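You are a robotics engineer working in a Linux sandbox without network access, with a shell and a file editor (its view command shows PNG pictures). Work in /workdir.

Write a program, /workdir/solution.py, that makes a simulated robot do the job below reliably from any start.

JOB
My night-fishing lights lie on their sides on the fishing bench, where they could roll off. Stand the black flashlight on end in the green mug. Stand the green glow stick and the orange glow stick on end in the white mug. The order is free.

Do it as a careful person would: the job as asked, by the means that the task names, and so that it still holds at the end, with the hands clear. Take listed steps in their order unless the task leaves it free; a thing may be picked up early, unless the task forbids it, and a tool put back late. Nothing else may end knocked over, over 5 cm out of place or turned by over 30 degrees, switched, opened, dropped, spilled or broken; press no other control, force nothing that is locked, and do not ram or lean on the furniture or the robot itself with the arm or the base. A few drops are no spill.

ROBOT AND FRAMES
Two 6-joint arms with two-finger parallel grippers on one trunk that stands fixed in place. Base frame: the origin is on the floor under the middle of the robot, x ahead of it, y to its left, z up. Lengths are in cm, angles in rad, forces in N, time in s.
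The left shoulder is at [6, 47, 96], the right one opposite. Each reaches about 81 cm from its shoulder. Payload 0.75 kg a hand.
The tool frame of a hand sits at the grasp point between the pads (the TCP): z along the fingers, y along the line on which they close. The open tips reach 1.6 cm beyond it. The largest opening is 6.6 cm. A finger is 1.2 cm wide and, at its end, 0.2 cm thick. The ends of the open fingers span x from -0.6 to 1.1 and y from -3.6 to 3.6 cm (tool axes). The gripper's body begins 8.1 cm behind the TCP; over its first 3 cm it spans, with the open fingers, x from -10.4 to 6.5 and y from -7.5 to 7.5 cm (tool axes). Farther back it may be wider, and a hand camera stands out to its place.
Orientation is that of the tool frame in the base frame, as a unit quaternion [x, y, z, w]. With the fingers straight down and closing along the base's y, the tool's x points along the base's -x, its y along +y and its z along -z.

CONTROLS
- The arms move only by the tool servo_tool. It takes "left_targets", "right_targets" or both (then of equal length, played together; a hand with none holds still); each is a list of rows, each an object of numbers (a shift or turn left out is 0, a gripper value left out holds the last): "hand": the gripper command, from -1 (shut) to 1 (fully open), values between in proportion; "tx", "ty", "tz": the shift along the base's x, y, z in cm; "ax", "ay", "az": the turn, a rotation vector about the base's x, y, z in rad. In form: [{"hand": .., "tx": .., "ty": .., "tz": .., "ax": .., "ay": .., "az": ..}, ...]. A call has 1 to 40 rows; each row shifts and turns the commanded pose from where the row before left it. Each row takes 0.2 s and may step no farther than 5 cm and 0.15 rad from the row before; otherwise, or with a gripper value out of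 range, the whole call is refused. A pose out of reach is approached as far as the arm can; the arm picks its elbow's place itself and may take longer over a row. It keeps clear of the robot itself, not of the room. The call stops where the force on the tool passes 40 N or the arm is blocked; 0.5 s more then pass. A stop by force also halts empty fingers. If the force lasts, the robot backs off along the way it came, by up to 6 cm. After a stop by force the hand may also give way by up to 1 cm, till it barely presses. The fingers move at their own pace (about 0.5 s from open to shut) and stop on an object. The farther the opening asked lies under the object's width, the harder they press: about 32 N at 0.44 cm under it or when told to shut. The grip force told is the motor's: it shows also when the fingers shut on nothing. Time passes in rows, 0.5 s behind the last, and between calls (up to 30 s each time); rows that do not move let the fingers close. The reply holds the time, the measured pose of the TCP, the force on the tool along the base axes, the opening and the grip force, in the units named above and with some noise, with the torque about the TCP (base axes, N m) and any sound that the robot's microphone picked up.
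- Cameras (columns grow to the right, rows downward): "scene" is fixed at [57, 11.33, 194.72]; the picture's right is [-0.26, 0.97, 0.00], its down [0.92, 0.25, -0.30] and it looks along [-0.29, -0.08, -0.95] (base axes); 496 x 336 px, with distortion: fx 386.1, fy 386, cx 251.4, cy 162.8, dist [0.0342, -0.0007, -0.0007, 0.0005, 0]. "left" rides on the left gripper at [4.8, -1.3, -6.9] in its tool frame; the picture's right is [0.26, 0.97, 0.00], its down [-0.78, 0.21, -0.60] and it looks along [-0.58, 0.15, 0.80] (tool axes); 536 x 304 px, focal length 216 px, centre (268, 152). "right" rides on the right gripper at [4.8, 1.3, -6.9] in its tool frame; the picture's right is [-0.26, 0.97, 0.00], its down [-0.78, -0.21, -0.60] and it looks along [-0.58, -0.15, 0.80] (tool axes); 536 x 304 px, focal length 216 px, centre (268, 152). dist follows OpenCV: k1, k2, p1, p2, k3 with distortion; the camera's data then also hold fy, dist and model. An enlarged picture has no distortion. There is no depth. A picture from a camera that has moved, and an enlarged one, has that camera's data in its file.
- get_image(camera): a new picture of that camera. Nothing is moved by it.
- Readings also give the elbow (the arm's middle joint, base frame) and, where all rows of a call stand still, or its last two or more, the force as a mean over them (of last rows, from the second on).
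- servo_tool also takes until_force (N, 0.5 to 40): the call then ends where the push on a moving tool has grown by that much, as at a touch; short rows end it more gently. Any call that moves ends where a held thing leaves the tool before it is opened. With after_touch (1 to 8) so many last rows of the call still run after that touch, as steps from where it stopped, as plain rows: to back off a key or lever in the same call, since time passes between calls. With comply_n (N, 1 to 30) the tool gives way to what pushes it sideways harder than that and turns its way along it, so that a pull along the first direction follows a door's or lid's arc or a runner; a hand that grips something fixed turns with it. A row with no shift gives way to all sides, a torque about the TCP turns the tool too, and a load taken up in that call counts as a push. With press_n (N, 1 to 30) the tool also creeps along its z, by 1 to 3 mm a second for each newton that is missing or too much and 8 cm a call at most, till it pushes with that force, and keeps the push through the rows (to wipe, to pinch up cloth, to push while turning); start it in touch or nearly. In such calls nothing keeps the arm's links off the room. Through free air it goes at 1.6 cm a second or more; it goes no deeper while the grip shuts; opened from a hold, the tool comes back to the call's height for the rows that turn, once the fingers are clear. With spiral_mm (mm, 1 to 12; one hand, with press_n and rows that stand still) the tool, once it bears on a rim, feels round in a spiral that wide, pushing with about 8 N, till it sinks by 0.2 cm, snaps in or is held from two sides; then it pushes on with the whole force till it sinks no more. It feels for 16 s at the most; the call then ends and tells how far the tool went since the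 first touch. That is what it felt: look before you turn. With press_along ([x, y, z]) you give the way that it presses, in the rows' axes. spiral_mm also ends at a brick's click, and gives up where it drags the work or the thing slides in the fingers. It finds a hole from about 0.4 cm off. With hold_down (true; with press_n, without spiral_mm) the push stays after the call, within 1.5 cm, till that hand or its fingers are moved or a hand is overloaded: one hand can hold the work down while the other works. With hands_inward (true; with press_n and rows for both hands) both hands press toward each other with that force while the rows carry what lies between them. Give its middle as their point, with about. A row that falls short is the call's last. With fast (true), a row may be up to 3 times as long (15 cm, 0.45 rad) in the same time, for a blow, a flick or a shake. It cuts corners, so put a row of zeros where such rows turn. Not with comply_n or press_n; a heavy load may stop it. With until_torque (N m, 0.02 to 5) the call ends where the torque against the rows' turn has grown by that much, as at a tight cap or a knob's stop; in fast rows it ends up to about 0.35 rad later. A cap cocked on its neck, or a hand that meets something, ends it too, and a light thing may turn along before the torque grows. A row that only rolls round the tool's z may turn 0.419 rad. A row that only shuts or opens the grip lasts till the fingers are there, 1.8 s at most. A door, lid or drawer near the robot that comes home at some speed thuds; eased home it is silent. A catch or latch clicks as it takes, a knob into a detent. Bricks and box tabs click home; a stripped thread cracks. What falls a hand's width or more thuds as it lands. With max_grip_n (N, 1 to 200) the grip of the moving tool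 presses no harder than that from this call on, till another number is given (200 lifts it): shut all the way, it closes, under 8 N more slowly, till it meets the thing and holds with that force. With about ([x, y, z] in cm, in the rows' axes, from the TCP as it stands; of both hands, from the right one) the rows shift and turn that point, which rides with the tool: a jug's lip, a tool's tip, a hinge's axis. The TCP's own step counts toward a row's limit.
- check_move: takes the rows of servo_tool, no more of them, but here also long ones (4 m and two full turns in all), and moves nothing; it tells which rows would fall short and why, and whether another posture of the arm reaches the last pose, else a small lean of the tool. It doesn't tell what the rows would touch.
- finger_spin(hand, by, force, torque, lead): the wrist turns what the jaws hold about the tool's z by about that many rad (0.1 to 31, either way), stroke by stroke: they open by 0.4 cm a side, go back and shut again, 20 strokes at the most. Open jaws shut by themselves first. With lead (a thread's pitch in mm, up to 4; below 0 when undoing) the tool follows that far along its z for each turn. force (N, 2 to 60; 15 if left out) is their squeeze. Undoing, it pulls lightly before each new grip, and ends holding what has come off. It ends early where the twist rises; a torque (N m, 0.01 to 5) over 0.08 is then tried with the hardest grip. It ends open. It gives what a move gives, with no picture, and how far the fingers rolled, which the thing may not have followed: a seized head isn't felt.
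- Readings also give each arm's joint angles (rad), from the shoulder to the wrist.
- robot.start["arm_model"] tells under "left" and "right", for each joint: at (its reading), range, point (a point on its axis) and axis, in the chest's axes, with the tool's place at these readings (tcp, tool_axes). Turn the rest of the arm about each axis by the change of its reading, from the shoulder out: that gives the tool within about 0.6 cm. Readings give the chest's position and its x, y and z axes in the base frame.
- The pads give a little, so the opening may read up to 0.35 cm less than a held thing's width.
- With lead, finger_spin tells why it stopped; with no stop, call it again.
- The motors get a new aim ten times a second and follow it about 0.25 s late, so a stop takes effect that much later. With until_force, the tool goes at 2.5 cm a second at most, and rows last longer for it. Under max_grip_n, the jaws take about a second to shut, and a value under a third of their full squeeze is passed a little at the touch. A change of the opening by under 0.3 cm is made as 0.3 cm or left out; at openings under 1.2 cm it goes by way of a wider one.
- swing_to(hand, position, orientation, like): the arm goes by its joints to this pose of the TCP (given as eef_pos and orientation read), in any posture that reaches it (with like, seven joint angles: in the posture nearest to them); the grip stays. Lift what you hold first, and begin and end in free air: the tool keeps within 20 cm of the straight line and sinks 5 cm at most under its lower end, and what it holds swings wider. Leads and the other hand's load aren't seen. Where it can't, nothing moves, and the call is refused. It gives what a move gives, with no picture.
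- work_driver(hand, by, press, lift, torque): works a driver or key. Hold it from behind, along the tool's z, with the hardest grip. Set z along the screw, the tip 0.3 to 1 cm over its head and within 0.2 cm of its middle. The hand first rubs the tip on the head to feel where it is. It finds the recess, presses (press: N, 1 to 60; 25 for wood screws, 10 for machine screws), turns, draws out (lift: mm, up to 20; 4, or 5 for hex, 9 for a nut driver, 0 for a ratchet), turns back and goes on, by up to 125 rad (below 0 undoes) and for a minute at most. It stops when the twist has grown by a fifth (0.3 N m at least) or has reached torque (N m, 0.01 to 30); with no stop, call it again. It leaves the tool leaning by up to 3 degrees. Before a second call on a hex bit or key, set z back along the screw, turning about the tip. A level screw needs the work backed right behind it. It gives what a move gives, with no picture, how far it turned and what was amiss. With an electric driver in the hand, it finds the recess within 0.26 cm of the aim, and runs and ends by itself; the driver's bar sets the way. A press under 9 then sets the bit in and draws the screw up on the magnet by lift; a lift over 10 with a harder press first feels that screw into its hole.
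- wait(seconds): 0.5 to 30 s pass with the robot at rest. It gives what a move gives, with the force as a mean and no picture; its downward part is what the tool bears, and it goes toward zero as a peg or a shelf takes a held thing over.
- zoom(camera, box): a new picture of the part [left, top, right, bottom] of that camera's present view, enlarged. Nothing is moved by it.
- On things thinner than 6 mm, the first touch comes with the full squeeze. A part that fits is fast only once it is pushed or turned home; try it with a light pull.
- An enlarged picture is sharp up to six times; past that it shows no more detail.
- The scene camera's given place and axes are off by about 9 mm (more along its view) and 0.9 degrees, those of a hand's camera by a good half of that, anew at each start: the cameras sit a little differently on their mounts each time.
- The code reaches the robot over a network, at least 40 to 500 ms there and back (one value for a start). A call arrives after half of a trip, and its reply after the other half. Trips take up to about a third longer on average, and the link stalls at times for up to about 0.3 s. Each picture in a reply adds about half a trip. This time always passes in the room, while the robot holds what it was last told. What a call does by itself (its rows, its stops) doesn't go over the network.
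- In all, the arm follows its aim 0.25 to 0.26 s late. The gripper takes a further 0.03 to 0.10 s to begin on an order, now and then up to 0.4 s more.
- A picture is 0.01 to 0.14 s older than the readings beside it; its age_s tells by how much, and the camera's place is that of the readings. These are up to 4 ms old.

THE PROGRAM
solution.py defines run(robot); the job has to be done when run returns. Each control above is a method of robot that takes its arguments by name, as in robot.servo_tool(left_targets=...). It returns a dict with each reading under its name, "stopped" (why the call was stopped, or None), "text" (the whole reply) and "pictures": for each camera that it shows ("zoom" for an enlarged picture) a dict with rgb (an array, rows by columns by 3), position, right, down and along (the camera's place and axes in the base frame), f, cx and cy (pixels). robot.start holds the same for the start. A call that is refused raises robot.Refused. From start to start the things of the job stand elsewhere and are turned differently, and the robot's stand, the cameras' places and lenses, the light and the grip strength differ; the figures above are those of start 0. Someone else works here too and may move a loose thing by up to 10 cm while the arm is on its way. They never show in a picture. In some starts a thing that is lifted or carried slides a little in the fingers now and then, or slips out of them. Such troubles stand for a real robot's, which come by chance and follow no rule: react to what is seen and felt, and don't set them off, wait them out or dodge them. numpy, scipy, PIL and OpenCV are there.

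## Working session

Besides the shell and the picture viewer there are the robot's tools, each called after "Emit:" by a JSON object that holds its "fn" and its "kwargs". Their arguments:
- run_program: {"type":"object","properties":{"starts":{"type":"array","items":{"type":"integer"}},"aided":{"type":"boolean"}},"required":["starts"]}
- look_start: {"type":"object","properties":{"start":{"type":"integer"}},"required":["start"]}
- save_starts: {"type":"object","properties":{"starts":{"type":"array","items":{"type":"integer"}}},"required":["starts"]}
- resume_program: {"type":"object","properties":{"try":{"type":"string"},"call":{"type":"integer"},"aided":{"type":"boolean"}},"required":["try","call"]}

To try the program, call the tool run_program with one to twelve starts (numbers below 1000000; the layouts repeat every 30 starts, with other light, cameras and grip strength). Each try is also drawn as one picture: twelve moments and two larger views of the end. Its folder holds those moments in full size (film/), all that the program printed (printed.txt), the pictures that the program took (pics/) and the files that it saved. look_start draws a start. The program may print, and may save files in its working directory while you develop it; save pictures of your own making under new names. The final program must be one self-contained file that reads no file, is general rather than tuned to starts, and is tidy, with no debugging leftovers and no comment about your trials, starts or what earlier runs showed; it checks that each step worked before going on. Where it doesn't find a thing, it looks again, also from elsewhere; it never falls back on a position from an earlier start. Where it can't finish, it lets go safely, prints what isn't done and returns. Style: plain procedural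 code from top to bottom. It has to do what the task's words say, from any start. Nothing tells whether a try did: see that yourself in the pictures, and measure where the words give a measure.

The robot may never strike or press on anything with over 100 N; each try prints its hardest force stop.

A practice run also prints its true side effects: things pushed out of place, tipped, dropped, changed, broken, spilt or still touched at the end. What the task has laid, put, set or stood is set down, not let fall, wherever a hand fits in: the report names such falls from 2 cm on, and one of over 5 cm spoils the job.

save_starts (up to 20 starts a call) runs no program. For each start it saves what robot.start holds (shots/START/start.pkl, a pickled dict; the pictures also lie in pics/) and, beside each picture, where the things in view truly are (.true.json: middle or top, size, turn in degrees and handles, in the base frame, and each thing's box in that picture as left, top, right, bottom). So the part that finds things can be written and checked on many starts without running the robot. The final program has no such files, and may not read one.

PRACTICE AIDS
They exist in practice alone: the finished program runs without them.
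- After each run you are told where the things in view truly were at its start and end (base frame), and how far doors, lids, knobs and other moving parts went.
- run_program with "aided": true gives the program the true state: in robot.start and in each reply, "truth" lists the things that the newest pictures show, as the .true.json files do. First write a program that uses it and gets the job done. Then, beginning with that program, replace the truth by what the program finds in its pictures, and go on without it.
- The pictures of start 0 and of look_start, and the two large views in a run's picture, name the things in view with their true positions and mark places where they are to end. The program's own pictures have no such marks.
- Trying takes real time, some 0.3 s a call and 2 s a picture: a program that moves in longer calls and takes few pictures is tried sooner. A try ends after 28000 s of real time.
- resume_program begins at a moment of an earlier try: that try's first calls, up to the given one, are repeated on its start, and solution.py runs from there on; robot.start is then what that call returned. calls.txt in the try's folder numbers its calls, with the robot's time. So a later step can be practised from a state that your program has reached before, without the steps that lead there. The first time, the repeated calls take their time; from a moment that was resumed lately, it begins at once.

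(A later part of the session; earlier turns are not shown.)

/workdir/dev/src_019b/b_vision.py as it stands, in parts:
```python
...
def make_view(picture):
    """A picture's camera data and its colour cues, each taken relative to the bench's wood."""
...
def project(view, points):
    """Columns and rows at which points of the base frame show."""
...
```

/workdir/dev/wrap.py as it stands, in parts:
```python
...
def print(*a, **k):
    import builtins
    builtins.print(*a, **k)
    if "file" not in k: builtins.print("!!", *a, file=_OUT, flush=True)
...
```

Emit:
{"fn": "run_program", "kwargs": {"starts": [224,225,226,227,228,229], "aided": false}}

```text
start 224: the program ran to its end; ended at 319 s after 210 calls; force stops 0; side effects: none; picture: runs/024_start224/film.png
truly, at the start (base frame, cm): flashlight middle [40.7, -27.7, 90.0], turned 166.0 degrees; mug middle [37.5, -16.8, 92.7], turned 168.0 degrees; glow stick middle [46.2, -6.4, 88.7], turned -9.0 degrees; mug middle [45.1, 12.3, 92.7], turned -94.0 degrees; glow stick middle [34.9, 25.0, 88.7], turned -174.0 degrees; aerator switch middle [44.4, 42.5, 98.5], turned to -0.0 degrees (shut 0.0, open 50.0); minnow pail middle [58.1, 42.0, 96.0], turned -90.0 degrees; ice maker start button middle [57.1, -16.0, 94.0], slid to -0.0 (shut 0.0, open 0.4); morel mushroom middle [42.3, -36.8, 89.3], turned 164.0 degrees; morel mushroom middle [53.3, -32.1, 89.3], turned -176.0 degrees; morel mushroom middle [42.2, -41.9, 89.3], turned 172.0 degrees; ice maker lid middle [67.7, -9.8, 109.4], turned to -0.0 degrees (shut 0.0, open 100.0); morel mushroom middle [53.3, -37.2, 89.3], turned -163.0 degrees; morel mushroom middle [53.3, -41.9, 89.3], turned 172.0 degrees; ice maker middle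 [68.0, -9.8, 98.2], turned -90.0 degrees
truly, at the end (base frame, cm): flashlight middle [39.4, -17.6, 93.7], turned -166.0 degrees; mug middle [37.5, -16.8, 92.7], turned 169.0 degrees; glow stick middle [43.8, 15.2, 95.7], turned 146.0 degrees; mug middle [45.1, 12.3, 92.7], turned -94.0 degrees; glow stick middle [47.6, 14.5, 95.7], turned -6.0 degrees; aerator switch middle [44.4, 42.5, 98.5], turned to -0.0 degrees (shut 0.0, open 50.0); morel mushroom middle [42.2, -41.9, 89.3], turned 172.0 degrees; morel mushroom middle [42.3, -36.8, 89.3], turned 164.0 degrees; minnow pail middle [58.1, 42.0, 96.0], turned -90.0 degrees; dehydrator door middle [52.0, -70.4, 103.2], turned to 0.0 degrees (shut 0.0, open 120.0); morel mushroom middle [53.3, -41.9, 89.3], turned 172.0 degrees; morel mushroom middle [53.3, -37.2, 89.3], turned -163.0 degrees; scale hook middle [67.0, 10.0, 143.6], slid to -0.0 (shut 0.0, open 3.5); morel mushroom middle [53.3, -32.1, 89.3], turned -176.0 degrees; ice maker lid middle [67.7, -9.8, 109.4], turned to -0.0 degrees (shut 0.0, open 100.0)
truly, parts that move: aerator switch turns from 0 (shut) to 50 (open) degrees: -0 at the start, -0 to -0 on the way, -0 at the end; ice maker start button slides from 0 (shut) to 4 (open) mm: -0 at the start, -0 to -0 on the way, -0 at the end; ice maker lid turns from 0 (shut) to 100 (open) degrees: -0 at the start, -0 to -0 on the way, -0 at the end; dehydrator door turns from 0 (shut) to 120 (open) degrees: 0 at the start, 0 to 0 on the way, 0 at the end; camp cabinet top drawer slides from 0 (shut) to 392 (open) mm: 0 at the start, 0 to 0 on the way, 0 at the end; scale hook slides from 0 (shut) to 35 (open) mm: -0 at the start, -0 to -0 on the way, -0 at the end; camp cabinet third drawer slides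 from 0 (shut) to 392 (open) mm: 0 at the start, 0 to 0 on the way, 0 at the end
The orange stick is not in the fingers.
The green stick is not in the fingers.
The flashlight stands in the green mug.
The green stick stands in the white mug.
The orange stick stands in the white mug.

start 225: the program ran to its end; ended at 255 s after 187 calls; force stops 0; side effects: none; picture: runs/024_start225/film.png
truly, at the start (base frame, cm): flashlight middle [44.1, -28.2, 90.0], turned 2.0 degrees; mug middle [56.5, -16.8, 92.7], turned 124.0 degrees; glow stick middle [44.1, -16.2, 88.7], turned 68.0 degrees; mug middle [48.3, 13.6, 92.7], turned -124.0 degrees; glow stick middle [48.0, 29.1, 88.7], turned -154.0 degrees; morel mushroom middle [52.3, -36.8, 89.3], turned 164.0 degrees
truly, at the end (base frame, cm): flashlight middle [58.2, -19.3, 93.7], turned -35.0 degrees; mug middle [56.6, -16.9, 92.7], turned 124.0 degrees; glow stick middle [48.1, 14.0, 95.7], turned 122.0 degrees; mug middle [48.3, 13.6, 92.7], turned -123.0 degrees; glow stick middle [50.7, 16.0, 95.7], turned -110.0 degrees; aerator switch middle [54.4, 42.5, 98.5], turned to -0.0 degrees (shut 0.0, open 50.0); morel mushroom middle [52.2, -41.9, 89.3], turned 172.0 degrees; morel mushroom middle [52.3, -36.8, 89.3], turned 164.0 degrees; minnow pail middle [68.1, 42.0, 96.0], turned -90.0 degrees; dehydrator door middle [62.0, -70.4, 103.2], turned to 0.0 degrees (shut 0.0, open 120.0); morel mushroom middle [63.3, -41.9, 89.3], turned 172.0 degrees
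truly, parts that move: dehydrator door turns from 0 (shut) to 120 (open) degrees: 0 at the start, 0 to 0 on the way, 0 at the end; aerator switch turns from 0 (shut) to 50 (open) degrees: -0 at the start, -0 to -0 on the way, -0 at the end; ice maker start button slides from 0 (shut) to 4 (open) mm: -0 at the start, -0 to -0 on the way, -0 at the end; ice maker lid turns from 0 (shut) to 100 (open) degrees: -0 at the start, -0 to -0 on the way, -0 at the end; camp cabinet top drawer slides from 0 (shut) to 392 (open) mm: 0 at the start, 0 to 0 on the way, 0 at the end
The orange stick is not where it was.
The green mug doesn't show below the flashlight.
The flashlight stands in the green mug.
The green stick stands in the white mug.
The orange stick stands in the white mug.

start 226: the program ran to its end; ended at 205 s after 156 calls; force stops 0; side effects: none; picture: runs/024_start226/film.png
truly, at the start (base frame, cm): flashlight middle [43.6, -29.1, 90.0], turned -97.0 degrees; mug middle [53.3, -18.9, 92.7], turned -85.0 degrees; glow stick middle [42.6, -14.1, 88.7], turned 92.0 degrees; mug middle [48.4, 12.3, 92.7], turned 126.0 degrees; glow stick middle [52.3, 25.1, 88.7], turned -167.0 degrees; morel mushroom middle [52.3, -36.8, 89.3], turned 164.0 degrees; morel mushroom middle [52.2, -41.9, 89.3], turned 172.0 degrees; ice maker start button middle [67.1, -16.0, 94.0], slid to -0.0 (shut 0.0, open 0.4); morel mushroom middle [63.2, -32.1, 89.3], turned -176.0 degrees
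truly, at the end (base frame, cm): flashlight middle [53.3, -17.2, 93.7], turned -68.0 degrees; mug middle [53.3, -18.9, 92.7], turned -86.0 degrees; glow stick middle [51.2, 10.3, 95.7], turned -33.0 degrees; mug middle [48.5, 12.3, 92.7], turned 126.0 degrees; glow stick middle [48.2, 11.8, 95.7], turned 105.0 degrees; morel mushroom middle [52.2, -41.9, 89.3], turned 172.0 degrees; morel mushroom middle [52.3, -36.8, 89.3], turned 164.0 degrees; minnow pail middle [68.1, 42.0, 96.0], turned -90.0 degrees; dehydrator door middle [62.0, -70.4, 103.2], turned to 0.0 degrees (shut 0.0, open 120.0); morel mushroom middle [63.2, -41.9, 89.3], turned 172.0 degrees; morel mushroom middle [63.3, -37.2, 89.3], turned -163.0 degrees
truly, parts that move: ice maker start button slides from 0 (shut) to 4 (open) mm: -0 at the start, -0 to -0 on the way, -0 at the end; dehydrator door turns from 0 (shut) to 120 (open) degrees: 0 at the start, 0 to 0 on the way, 0 at the end; ice maker lid turns from 0 (shut) to 100 (open) degrees: -0 at the start, -0 to -0 on the way, -0 at the end; camp cabinet top drawer slides from 0 (shut) to 392 (open) mm: 0 at the start, 0 to 0 on the way, 0 at the end; aerator switch turns from 0 (shut) to 50 (open) degrees: -0 at the start, -0 to -0 on the way, -0 at the end; camp cabinet third drawer slides from 0 (shut) to 392 (open) mm: 0 at the start, 0 to 0 on the way, 0 at the end; scale hook slides from 0 (shut) to 35 (open) mm: -0 at the start, -0 to -0 on the way, -0 at the end
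The flashlight stands in the green mug.
The green stick stands in the white mug.
The orange stick stands in the white mug.

start 227: the program ran to its end; ended at 246 s after 155 calls; force stops 0; side effects: none; picture: runs/024_start227/film.png
truly, at the start (base frame, cm): flashlight middle [51.9, -33.8, 90.0], turned -6.0 degrees; mug middle [54.6, -9.8, 92.7], turned 113.0 degrees; glow stick middle [45.3, -11.5, 88.7], turned -86.0 degrees; mug middle [48.1, 8.8, 92.7], turned -159.0 degrees; glow stick middle [54.0, 17.4, 88.7], turned -7.0 degrees; morel mushroom middle [52.3, -41.8, 89.3], turned 164.0 degrees; aerator switch middle [54.4, 37.5, 98.5], turned to -0.0 degrees (shut 0.0, open 50.0); ice maker start button middle [67.1, -21.0, 94.0], slid to -0.0 (shut 0.0, open 0.4); morel mushroom middle [52.2, -46.9, 89.3], turned 172.0 degrees
truly, at the end (base frame, cm): flashlight middle [54.8, -11.4, 93.7], turned -40.0 degrees; mug middle [54.3, -9.7, 92.7], turned 117.0 degrees; glow stick middle [49.1, 11.3, 95.5], turned 130.0 degrees; mug middle [48.1, 8.7, 92.7], turned -159.0 degrees; glow stick middle [50.9, 8.9, 95.0], turned -178.0 degrees; aerator switch middle [54.4, 37.5, 98.5], turned to -0.0 degrees (shut 0.0, open 50.0); morel mushroom middle [52.2, -46.9, 89.3], turned 172.0 degrees; morel mushroom middle [52.3, -41.8, 89.3], turned 164.0 degrees; minnow pail middle [68.1, 37.0, 96.0], turned -90.0 degrees; morel mushroom middle [63.3, -46.9, 89.3], turned 172.0 degrees; morel mushroom middle [63.3, -42.2, 89.3], turned -163.0 degrees
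truly, parts that move: aerator switch turns from 0 (shut) to 50 (open) degrees: -0 at the start, -0 to -0 on the way, -0 at the end; ice maker start button slides from 0 (shut) to 4 (open) mm: -0 at the start, -0 to -0 on the way, -0 at the end; dehydrator door turns from 0 (shut) to 120 (open) degrees: 0 at the start, 0 to 0 on the way, 0 at the end; ice maker lid turns from 0 (shut) to 100 (open) degrees: -0 at the start, -0 to -0 on the way, -0 at the end; camp cabinet top drawer slides from 0 (shut) to 392 (open) mm: 0 at the start, 0 to 0 on the way, 0 at the end; camp cabinet third drawer slides from 0 (shut) to 392 (open) mm: 0 at the start, 0 to 0 on the way, 0 at the end; scale hook slides from 0 (shut) to 35 (open) mm: -0 at the start, -0 to -0 on the way, -0 at the end
The flashlight stands in the green mug.
The green stick stands in the white mug.
The orange stick stands in the white mug.

start 228: the program ran to its end; ended at 263 s after 188 calls; force stops 0; side effects: none; picture: runs/024_start228/film.png
truly, at the start (base frame, cm): flashlight middle [37.7, -16.0, 90.0], turned -85.0 degrees; mug middle [50.2, -4.5, 92.7], turned 81.0 degrees; glow stick middle [46.7, 5.5, 88.7], turned -11.0 degrees; mug middle [49.2, 24.8, 92.7], turned 94.0 degrees; glow stick middle [52.9, 38.8, 88.7], turned 152.0 degrees; dehydrator door middle [57.0, -55.4, 103.2], turned to 0.0 degrees (shut 0.0, open 120.0); morel mushroom middle [47.2, -26.9, 89.3], turned 172.0 degrees; morel mushroom middle [47.3, -21.8, 89.3], turned 164.0 degrees; morel mushroom middle [58.3, -26.9, 89.3], turned 172.0 degrees; ice maker start button middle [62.1, -1.0, 94.0], slid to -0.0 (shut 0.0, open 0.4); ice maker lid middle [72.7, 5.2, 109.4], turned to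 -0.0 degrees (shut 0.0, open 100.0)
truly, at the end (base frame, cm): flashlight middle [50.1, -6.4, 93.7], turned 90.0 degrees; mug middle [50.2, -4.6, 92.7], turned 80.0 degrees; glow stick middle [46.8, 23.4, 95.7], turned -29.0 degrees; mug middle [49.2, 24.8, 92.7], turned 94.0 degrees; glow stick middle [51.6, 22.6, 95.7], turned 6.0 degrees; aerator switch middle [49.4, 57.5, 98.5], turned to -0.0 degrees (shut 0.0, open 50.0); dehydrator door middle [57.0, -55.4, 103.2], turned to 0.0 degrees (shut 0.0, open 120.0); minnow pail middle [63.1, 57.0, 96.0], turned -90.0 degrees; morel mushroom middle [47.2, -26.9, 89.3], turned 172.0 degrees; morel mushroom middle [47.3, -21.8, 89.3], turned 164.0 degrees; morel mushroom middle [58.3, -26.9, 89.3], turned 172.0 degrees
truly, parts that move: dehydrator door turns from 0 (shut) to 120 (open) degrees: 0 at the start, 0 to 0 on the way, 0 at the end; ice maker start button slides from 0 (shut) to 4 (open) mm: -0 at the start, -0 to -0 on the way, -0 at the end; ice maker lid turns from 0 (shut) to 100 (open) degrees: -0 at the start, -0 to -0 on the way, -0 at the end; aerator switch turns from 0 (shut) to 50 (open) degrees: -0 at the start, -0 to -0 on the way, -0 at the end; scale hook slides from 0 (shut) to 35 (open) mm: -0 at the start, -0 to -0 on the way, -0 at the end
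The green stick is not in the fingers.
The flashlight stands in the green mug.
The green stick stands in the white mug.
The orange stick stands in the white mug.

start 229: the program ran to its end; ended at 221 s after 154 calls; force stops 0; side effects: none; picture: runs/024_start229/film.png
truly, at the start (base frame, cm): flashlight middle [33.6, -20.2, 90.0], turned -83.0 degrees; mug middle [45.8, -7.6, 92.7], turned 61.0 degrees; glow stick middle [43.5, 5.4, 88.7], turned 168.0 degrees; mug middle [42.1, 21.6, 92.7], turned -61.0 degrees; glow stick middle [43.6, 33.4, 88.7], turned -169.0 degrees; morel mushroom middle [42.3, -26.8, 89.3], turned 164.0 degrees; ice maker start button middle [57.1, -6.0, 94.0], slid to -0.0 (shut 0.0, open 0.4); morel mushroom middle [42.2, -31.9, 89.3], turned 172.0 degrees; morel mushroom middle [53.3, -22.1, 89.3], turned -176.0 degrees; morel mushroom middle [53.3, -27.2, 89.3], turned -163.0 degrees; ice maker lid middle [67.7, 0.2, 109.4], turned to -0.0 degrees (shut 0.0, open 100.0); morel mushroom middle [53.3, -31.9, 89.3], turned 172.0 degrees
truly, at the end (base frame, cm): flashlight middle [44.7, -9.7, 93.7], turned -104.0 degrees; mug middle [45.8, -7.6, 92.7], turned 61.0 degrees; glow stick middle [41.2, 17.2, 95.7], turned -41.0 degrees; mug middle [40.0, 15.2, 92.7], turned -62.0 degrees; glow stick middle [37.9, 17.7, 95.7], turned 100.0 degrees; aerator switch middle [44.4, 52.5, 98.5], turned to -0.0 degrees (shut 0.0, open 50.0); dehydrator door middle [52.0, -60.4, 103.2], turned to 0.0 degrees (shut 0.0, open 120.0); minnow pail middle [58.1, 52.0, 96.0], turned -90.0 degrees; morel mushroom middle [42.2, -31.9, 89.3], turned 172.0 degrees; morel mushroom middle [42.3, -26.8, 89.3], turned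 164.0 degrees; morel mushroom middle [53.3, -31.9, 89.3], turned 172.0 degrees; morel mushroom middle [53.3, -27.2, 89.3], turned -163.0 degrees; food dehydrator middle [69.3, -60.0, 106.7], turned -90.0 degrees; morel mushroom middle [53.3, -22.1, 89.3], turned -176.0 degrees; dehydrator upper tray middle [70.4, -60.0, 104.3], slid to 0.0 (shut 0.0, open 22.0)
truly, parts that move: ice maker start button slides from 0 (shut) to 4 (open) mm: -0 at the start, -0 to -0 on the way, -0 at the end; ice maker lid turns from 0 (shut) to 100 (open) degrees: -0 at the start, -0 to -0 on the way, -0 at the end; dehydrator door turns from 0 (shut) to 120 (open) degrees: 0 at the start, 0 to 0 on the way, 0 at the end; dehydrator upper tray slides from 0 (shut) to 220 (open) mm: 0 at the start, 0 to 0 on the way, 0 at the end; aerator switch turns from 0 (shut) to 50 (open) degrees: -0 at the start, -0 to -0 on the way, -0 at the end; scale hook slides from 0 (shut) to 35 (open) mm: -0 at the start, -0 to -0 on the way, -0 at the end
The flashlight stands in the green mug.
The green stick stands in the white mug.
The orange stick stands in the white mug.
```

```bash
cd /workdir; python - <<'EOF'
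import sys; exec(open('/workdir/dev/load.py').read())
from PIL import Image, ImageDraw
import json
ds=sorted(glob.glob('runs/02[34]_start2*'))
W,H=320,330
out=Image.new('RGB',(W*6,H*3))
for k,d in enumerate(ds):
    f=sorted(glob.glob(d+'/pics/*_scene.png'))[-1]; j=json.load(open(f[:-4]+'.json'))
    im=Image.open(f).convert('RGB')
    a=np.asarray(im).astype(int)
    try:
        j=dict(j); j['rgb']=np.asarray(im); j.setdefault('f',j.get('fx')); v=make_view(j); c=project(v,np.array([47,-6,93.]))
    except Exception as e:
        print(e,list(j)); c=np.array([248,168])
    im=im.crop((int(c[0]-115),int(c[1]-118),int(c[0]+115),int(c[1]+119))).resize((W,H),Image.LANCZOS)
    dr=ImageDraw.Draw(im); dr.rectangle((0,0,28,14),fill=(0,0,0)); dr.text((3,2),d[-3:],fill=(255,255,0))
    out.paste(im,(k%6*W,k//6*H))
out.save('dev/ends_023.png')
EOF
awk '{t=$2; d=t-p; p=t; printf "%s%s", ($4=="servo_tool"? sprintf("%.1f",d) : ($4=="zoom"?"z":"["$1"I]")), " "} END{print ""}' runs/024_start229/calls.txt; ls runs/024_start229/pics | grep png | tr '\n' ' '
```

```text
2.6 2.5 [3I] z z z z z 5.2 [10I] 5.2 2.4 6.1 [14I] 2.0 [16I] 1.9 [18I] 1.4 1.0 1.1 0.8 1.3 1.0 2.6 [26I] 6.7 [28I] 4.0 [30I] z 1.3 1.1 [34I] z 1.3 0.9 [38I] z 2.0 [41I] 2.0 1.0 0.9 0.8 1.3 1.0 2.2 2.0 [50I] 7.7 0.9 [53I] z z z z 2.0 5.6 [60I] 2.2 [62I] 1.8 [64I] 1.5 1.0 1.0 0.9 0.8 0.9 0.9 1.0 1.0 2.7 [75I] 5.3 [77I] 4.1 [79I] z 1.9 0.9 [83I] z 1.3 1.1 [87I] z 1.9 [90I] 2.0 1.0 0.9 0.8 0.8 0.9 1.2 0.9 2.0 1.9 [101I] 6.1 0.9 [104I] z z z 1.8 8.6 0.9 [111I] 2.4 [113I] 1.7 [115I] 1.4 1.0 0.8 1.1 1.0 0.9 1.0 1.5 2.9 [125I] 8.8 4.3 [128I] 3.9 [130I] 1.2 0.8 [133I] 2.2 1.0 1.0 [137I] 2.2 0.8 1.1 0.8 0.9 0.8 1.4 1.1 2.2 1.0 [148I] 6.6 0.8 [151I] z z z 
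000_left.png 000_right.png 000_scene.png 004_scene.png 005_zoom.png 006_zoom.png 007_zoom.png 008_zoom.png 009_zoom.png 012_right.png 018_left.png 020_left.png 022_left.png 032_left.png 035_left.png 037_left.png 038_zoom.png 042_left.png 043_zoom.png 046_left.png 047_zoom.png 050_left.png 061_left.png 065_scene.png 066_zoom.png 067_zoom.png 068_zoom.png 069_zoom.png 074_left.png 076_left.png 078_left.png 091_left.png 094_left.png 096_left.png 097_zoom.png 101_left.png 102_zoom.png 105_left.png 106_zoom.png 108_left.png 121_left.png 125_scene.png 126_zoom.png 127_zoom.png 128_zoom.png 133_right.png 135_right.png 137_right.png 148_right.png 152_right.png 154_right.png 158_right.png 162_right.png 174_right.png 178_scene.png 179_zoom.png 180_zoom.png 181_zoom.png 
```

View /workdir/dev/ends_023.png

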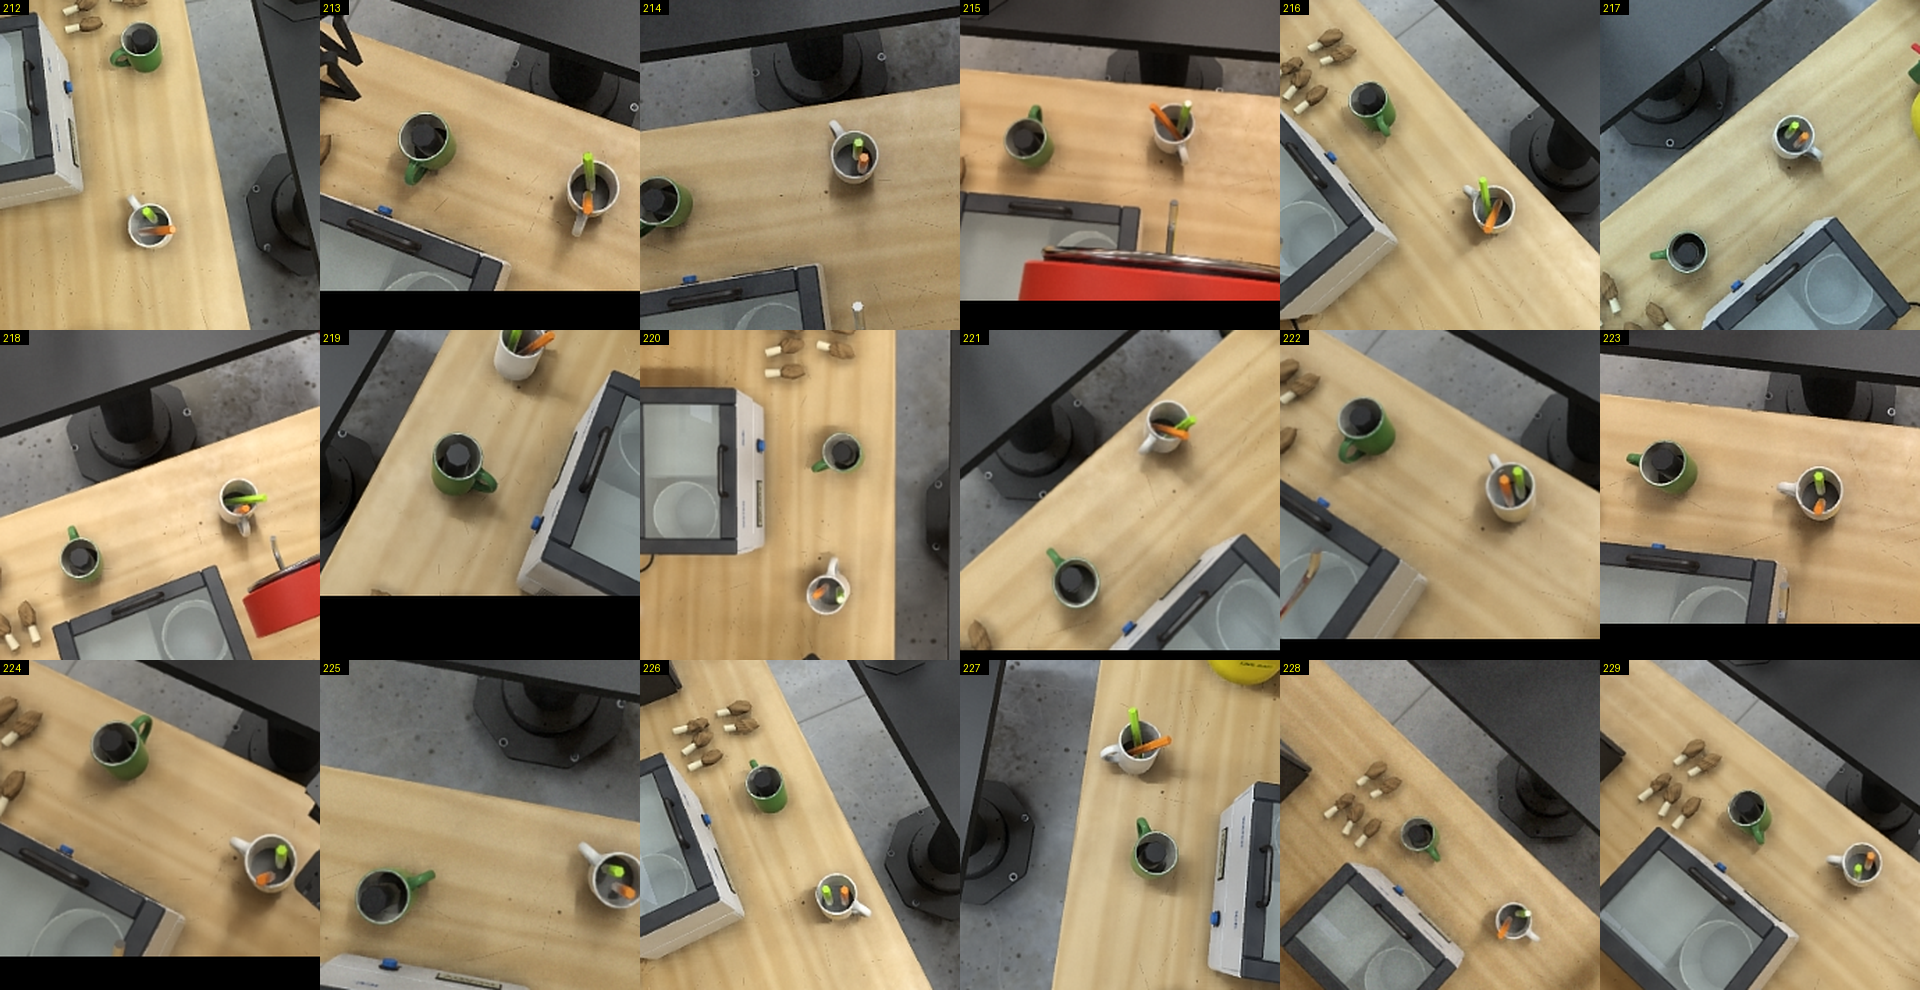

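View /workdir/runs/024_start229/film.png

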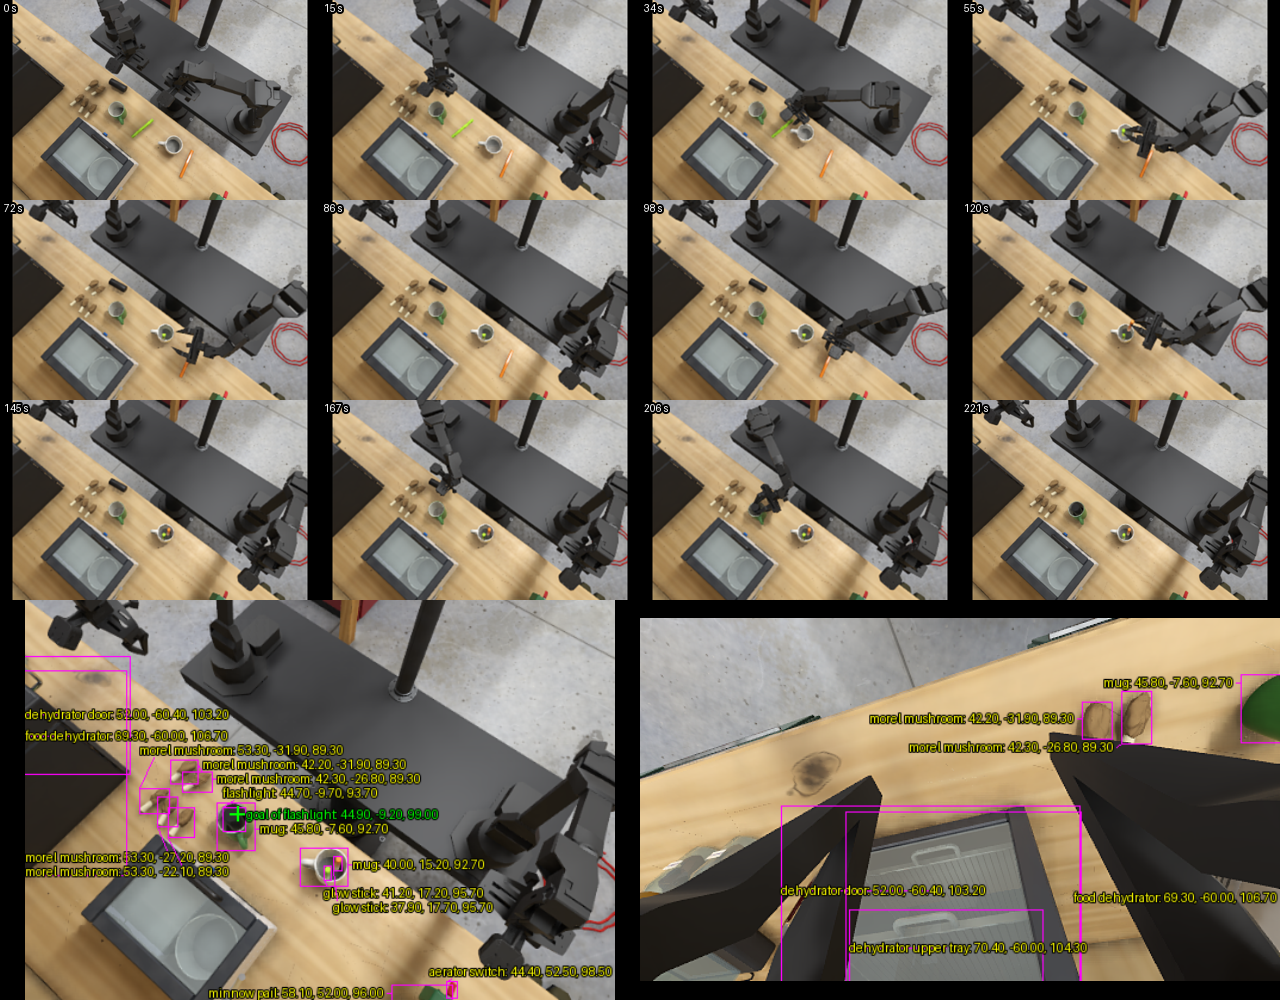

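```bash
cd /workdir && for p in "not in the fingers" "not where it was" "doesn't show" "Not done" "slid" "held up"; do echo "$p: $(cat runs/02[234]_start2*/printed.txt | grep -c "$p") times in $(grep -l "$p" runs/02[234]_start2*/printed.txt | wc -l) tries"; done; cmp solution.py runs/024_start229/solution.py && cmp solution.py runs/022_start200/solution.py && echo "final file = tested file"; grep -nE "truth|pickle|open\(|imwrite|sleep|TODO|debug" solution.py; grep -n "^import\|^from" solution.py; python -m py_compile solution.py && echo compiles
```

```text
not in the fingers: 13 times in 10 tries
not where it was: 10 times in 10 tries
doesn't show: 1 times in 1 tries
Not done: 0 times in 0 tries
slid: 0 times in 0 tries
held up: 0 times in 0 tries
final file = tested file
8:import itertools
10:import cv2
11:import numpy as np
12:from scipy.ndimage import map_coordinates
13:from scipy.spatial.transform import Rotation
compiles
```

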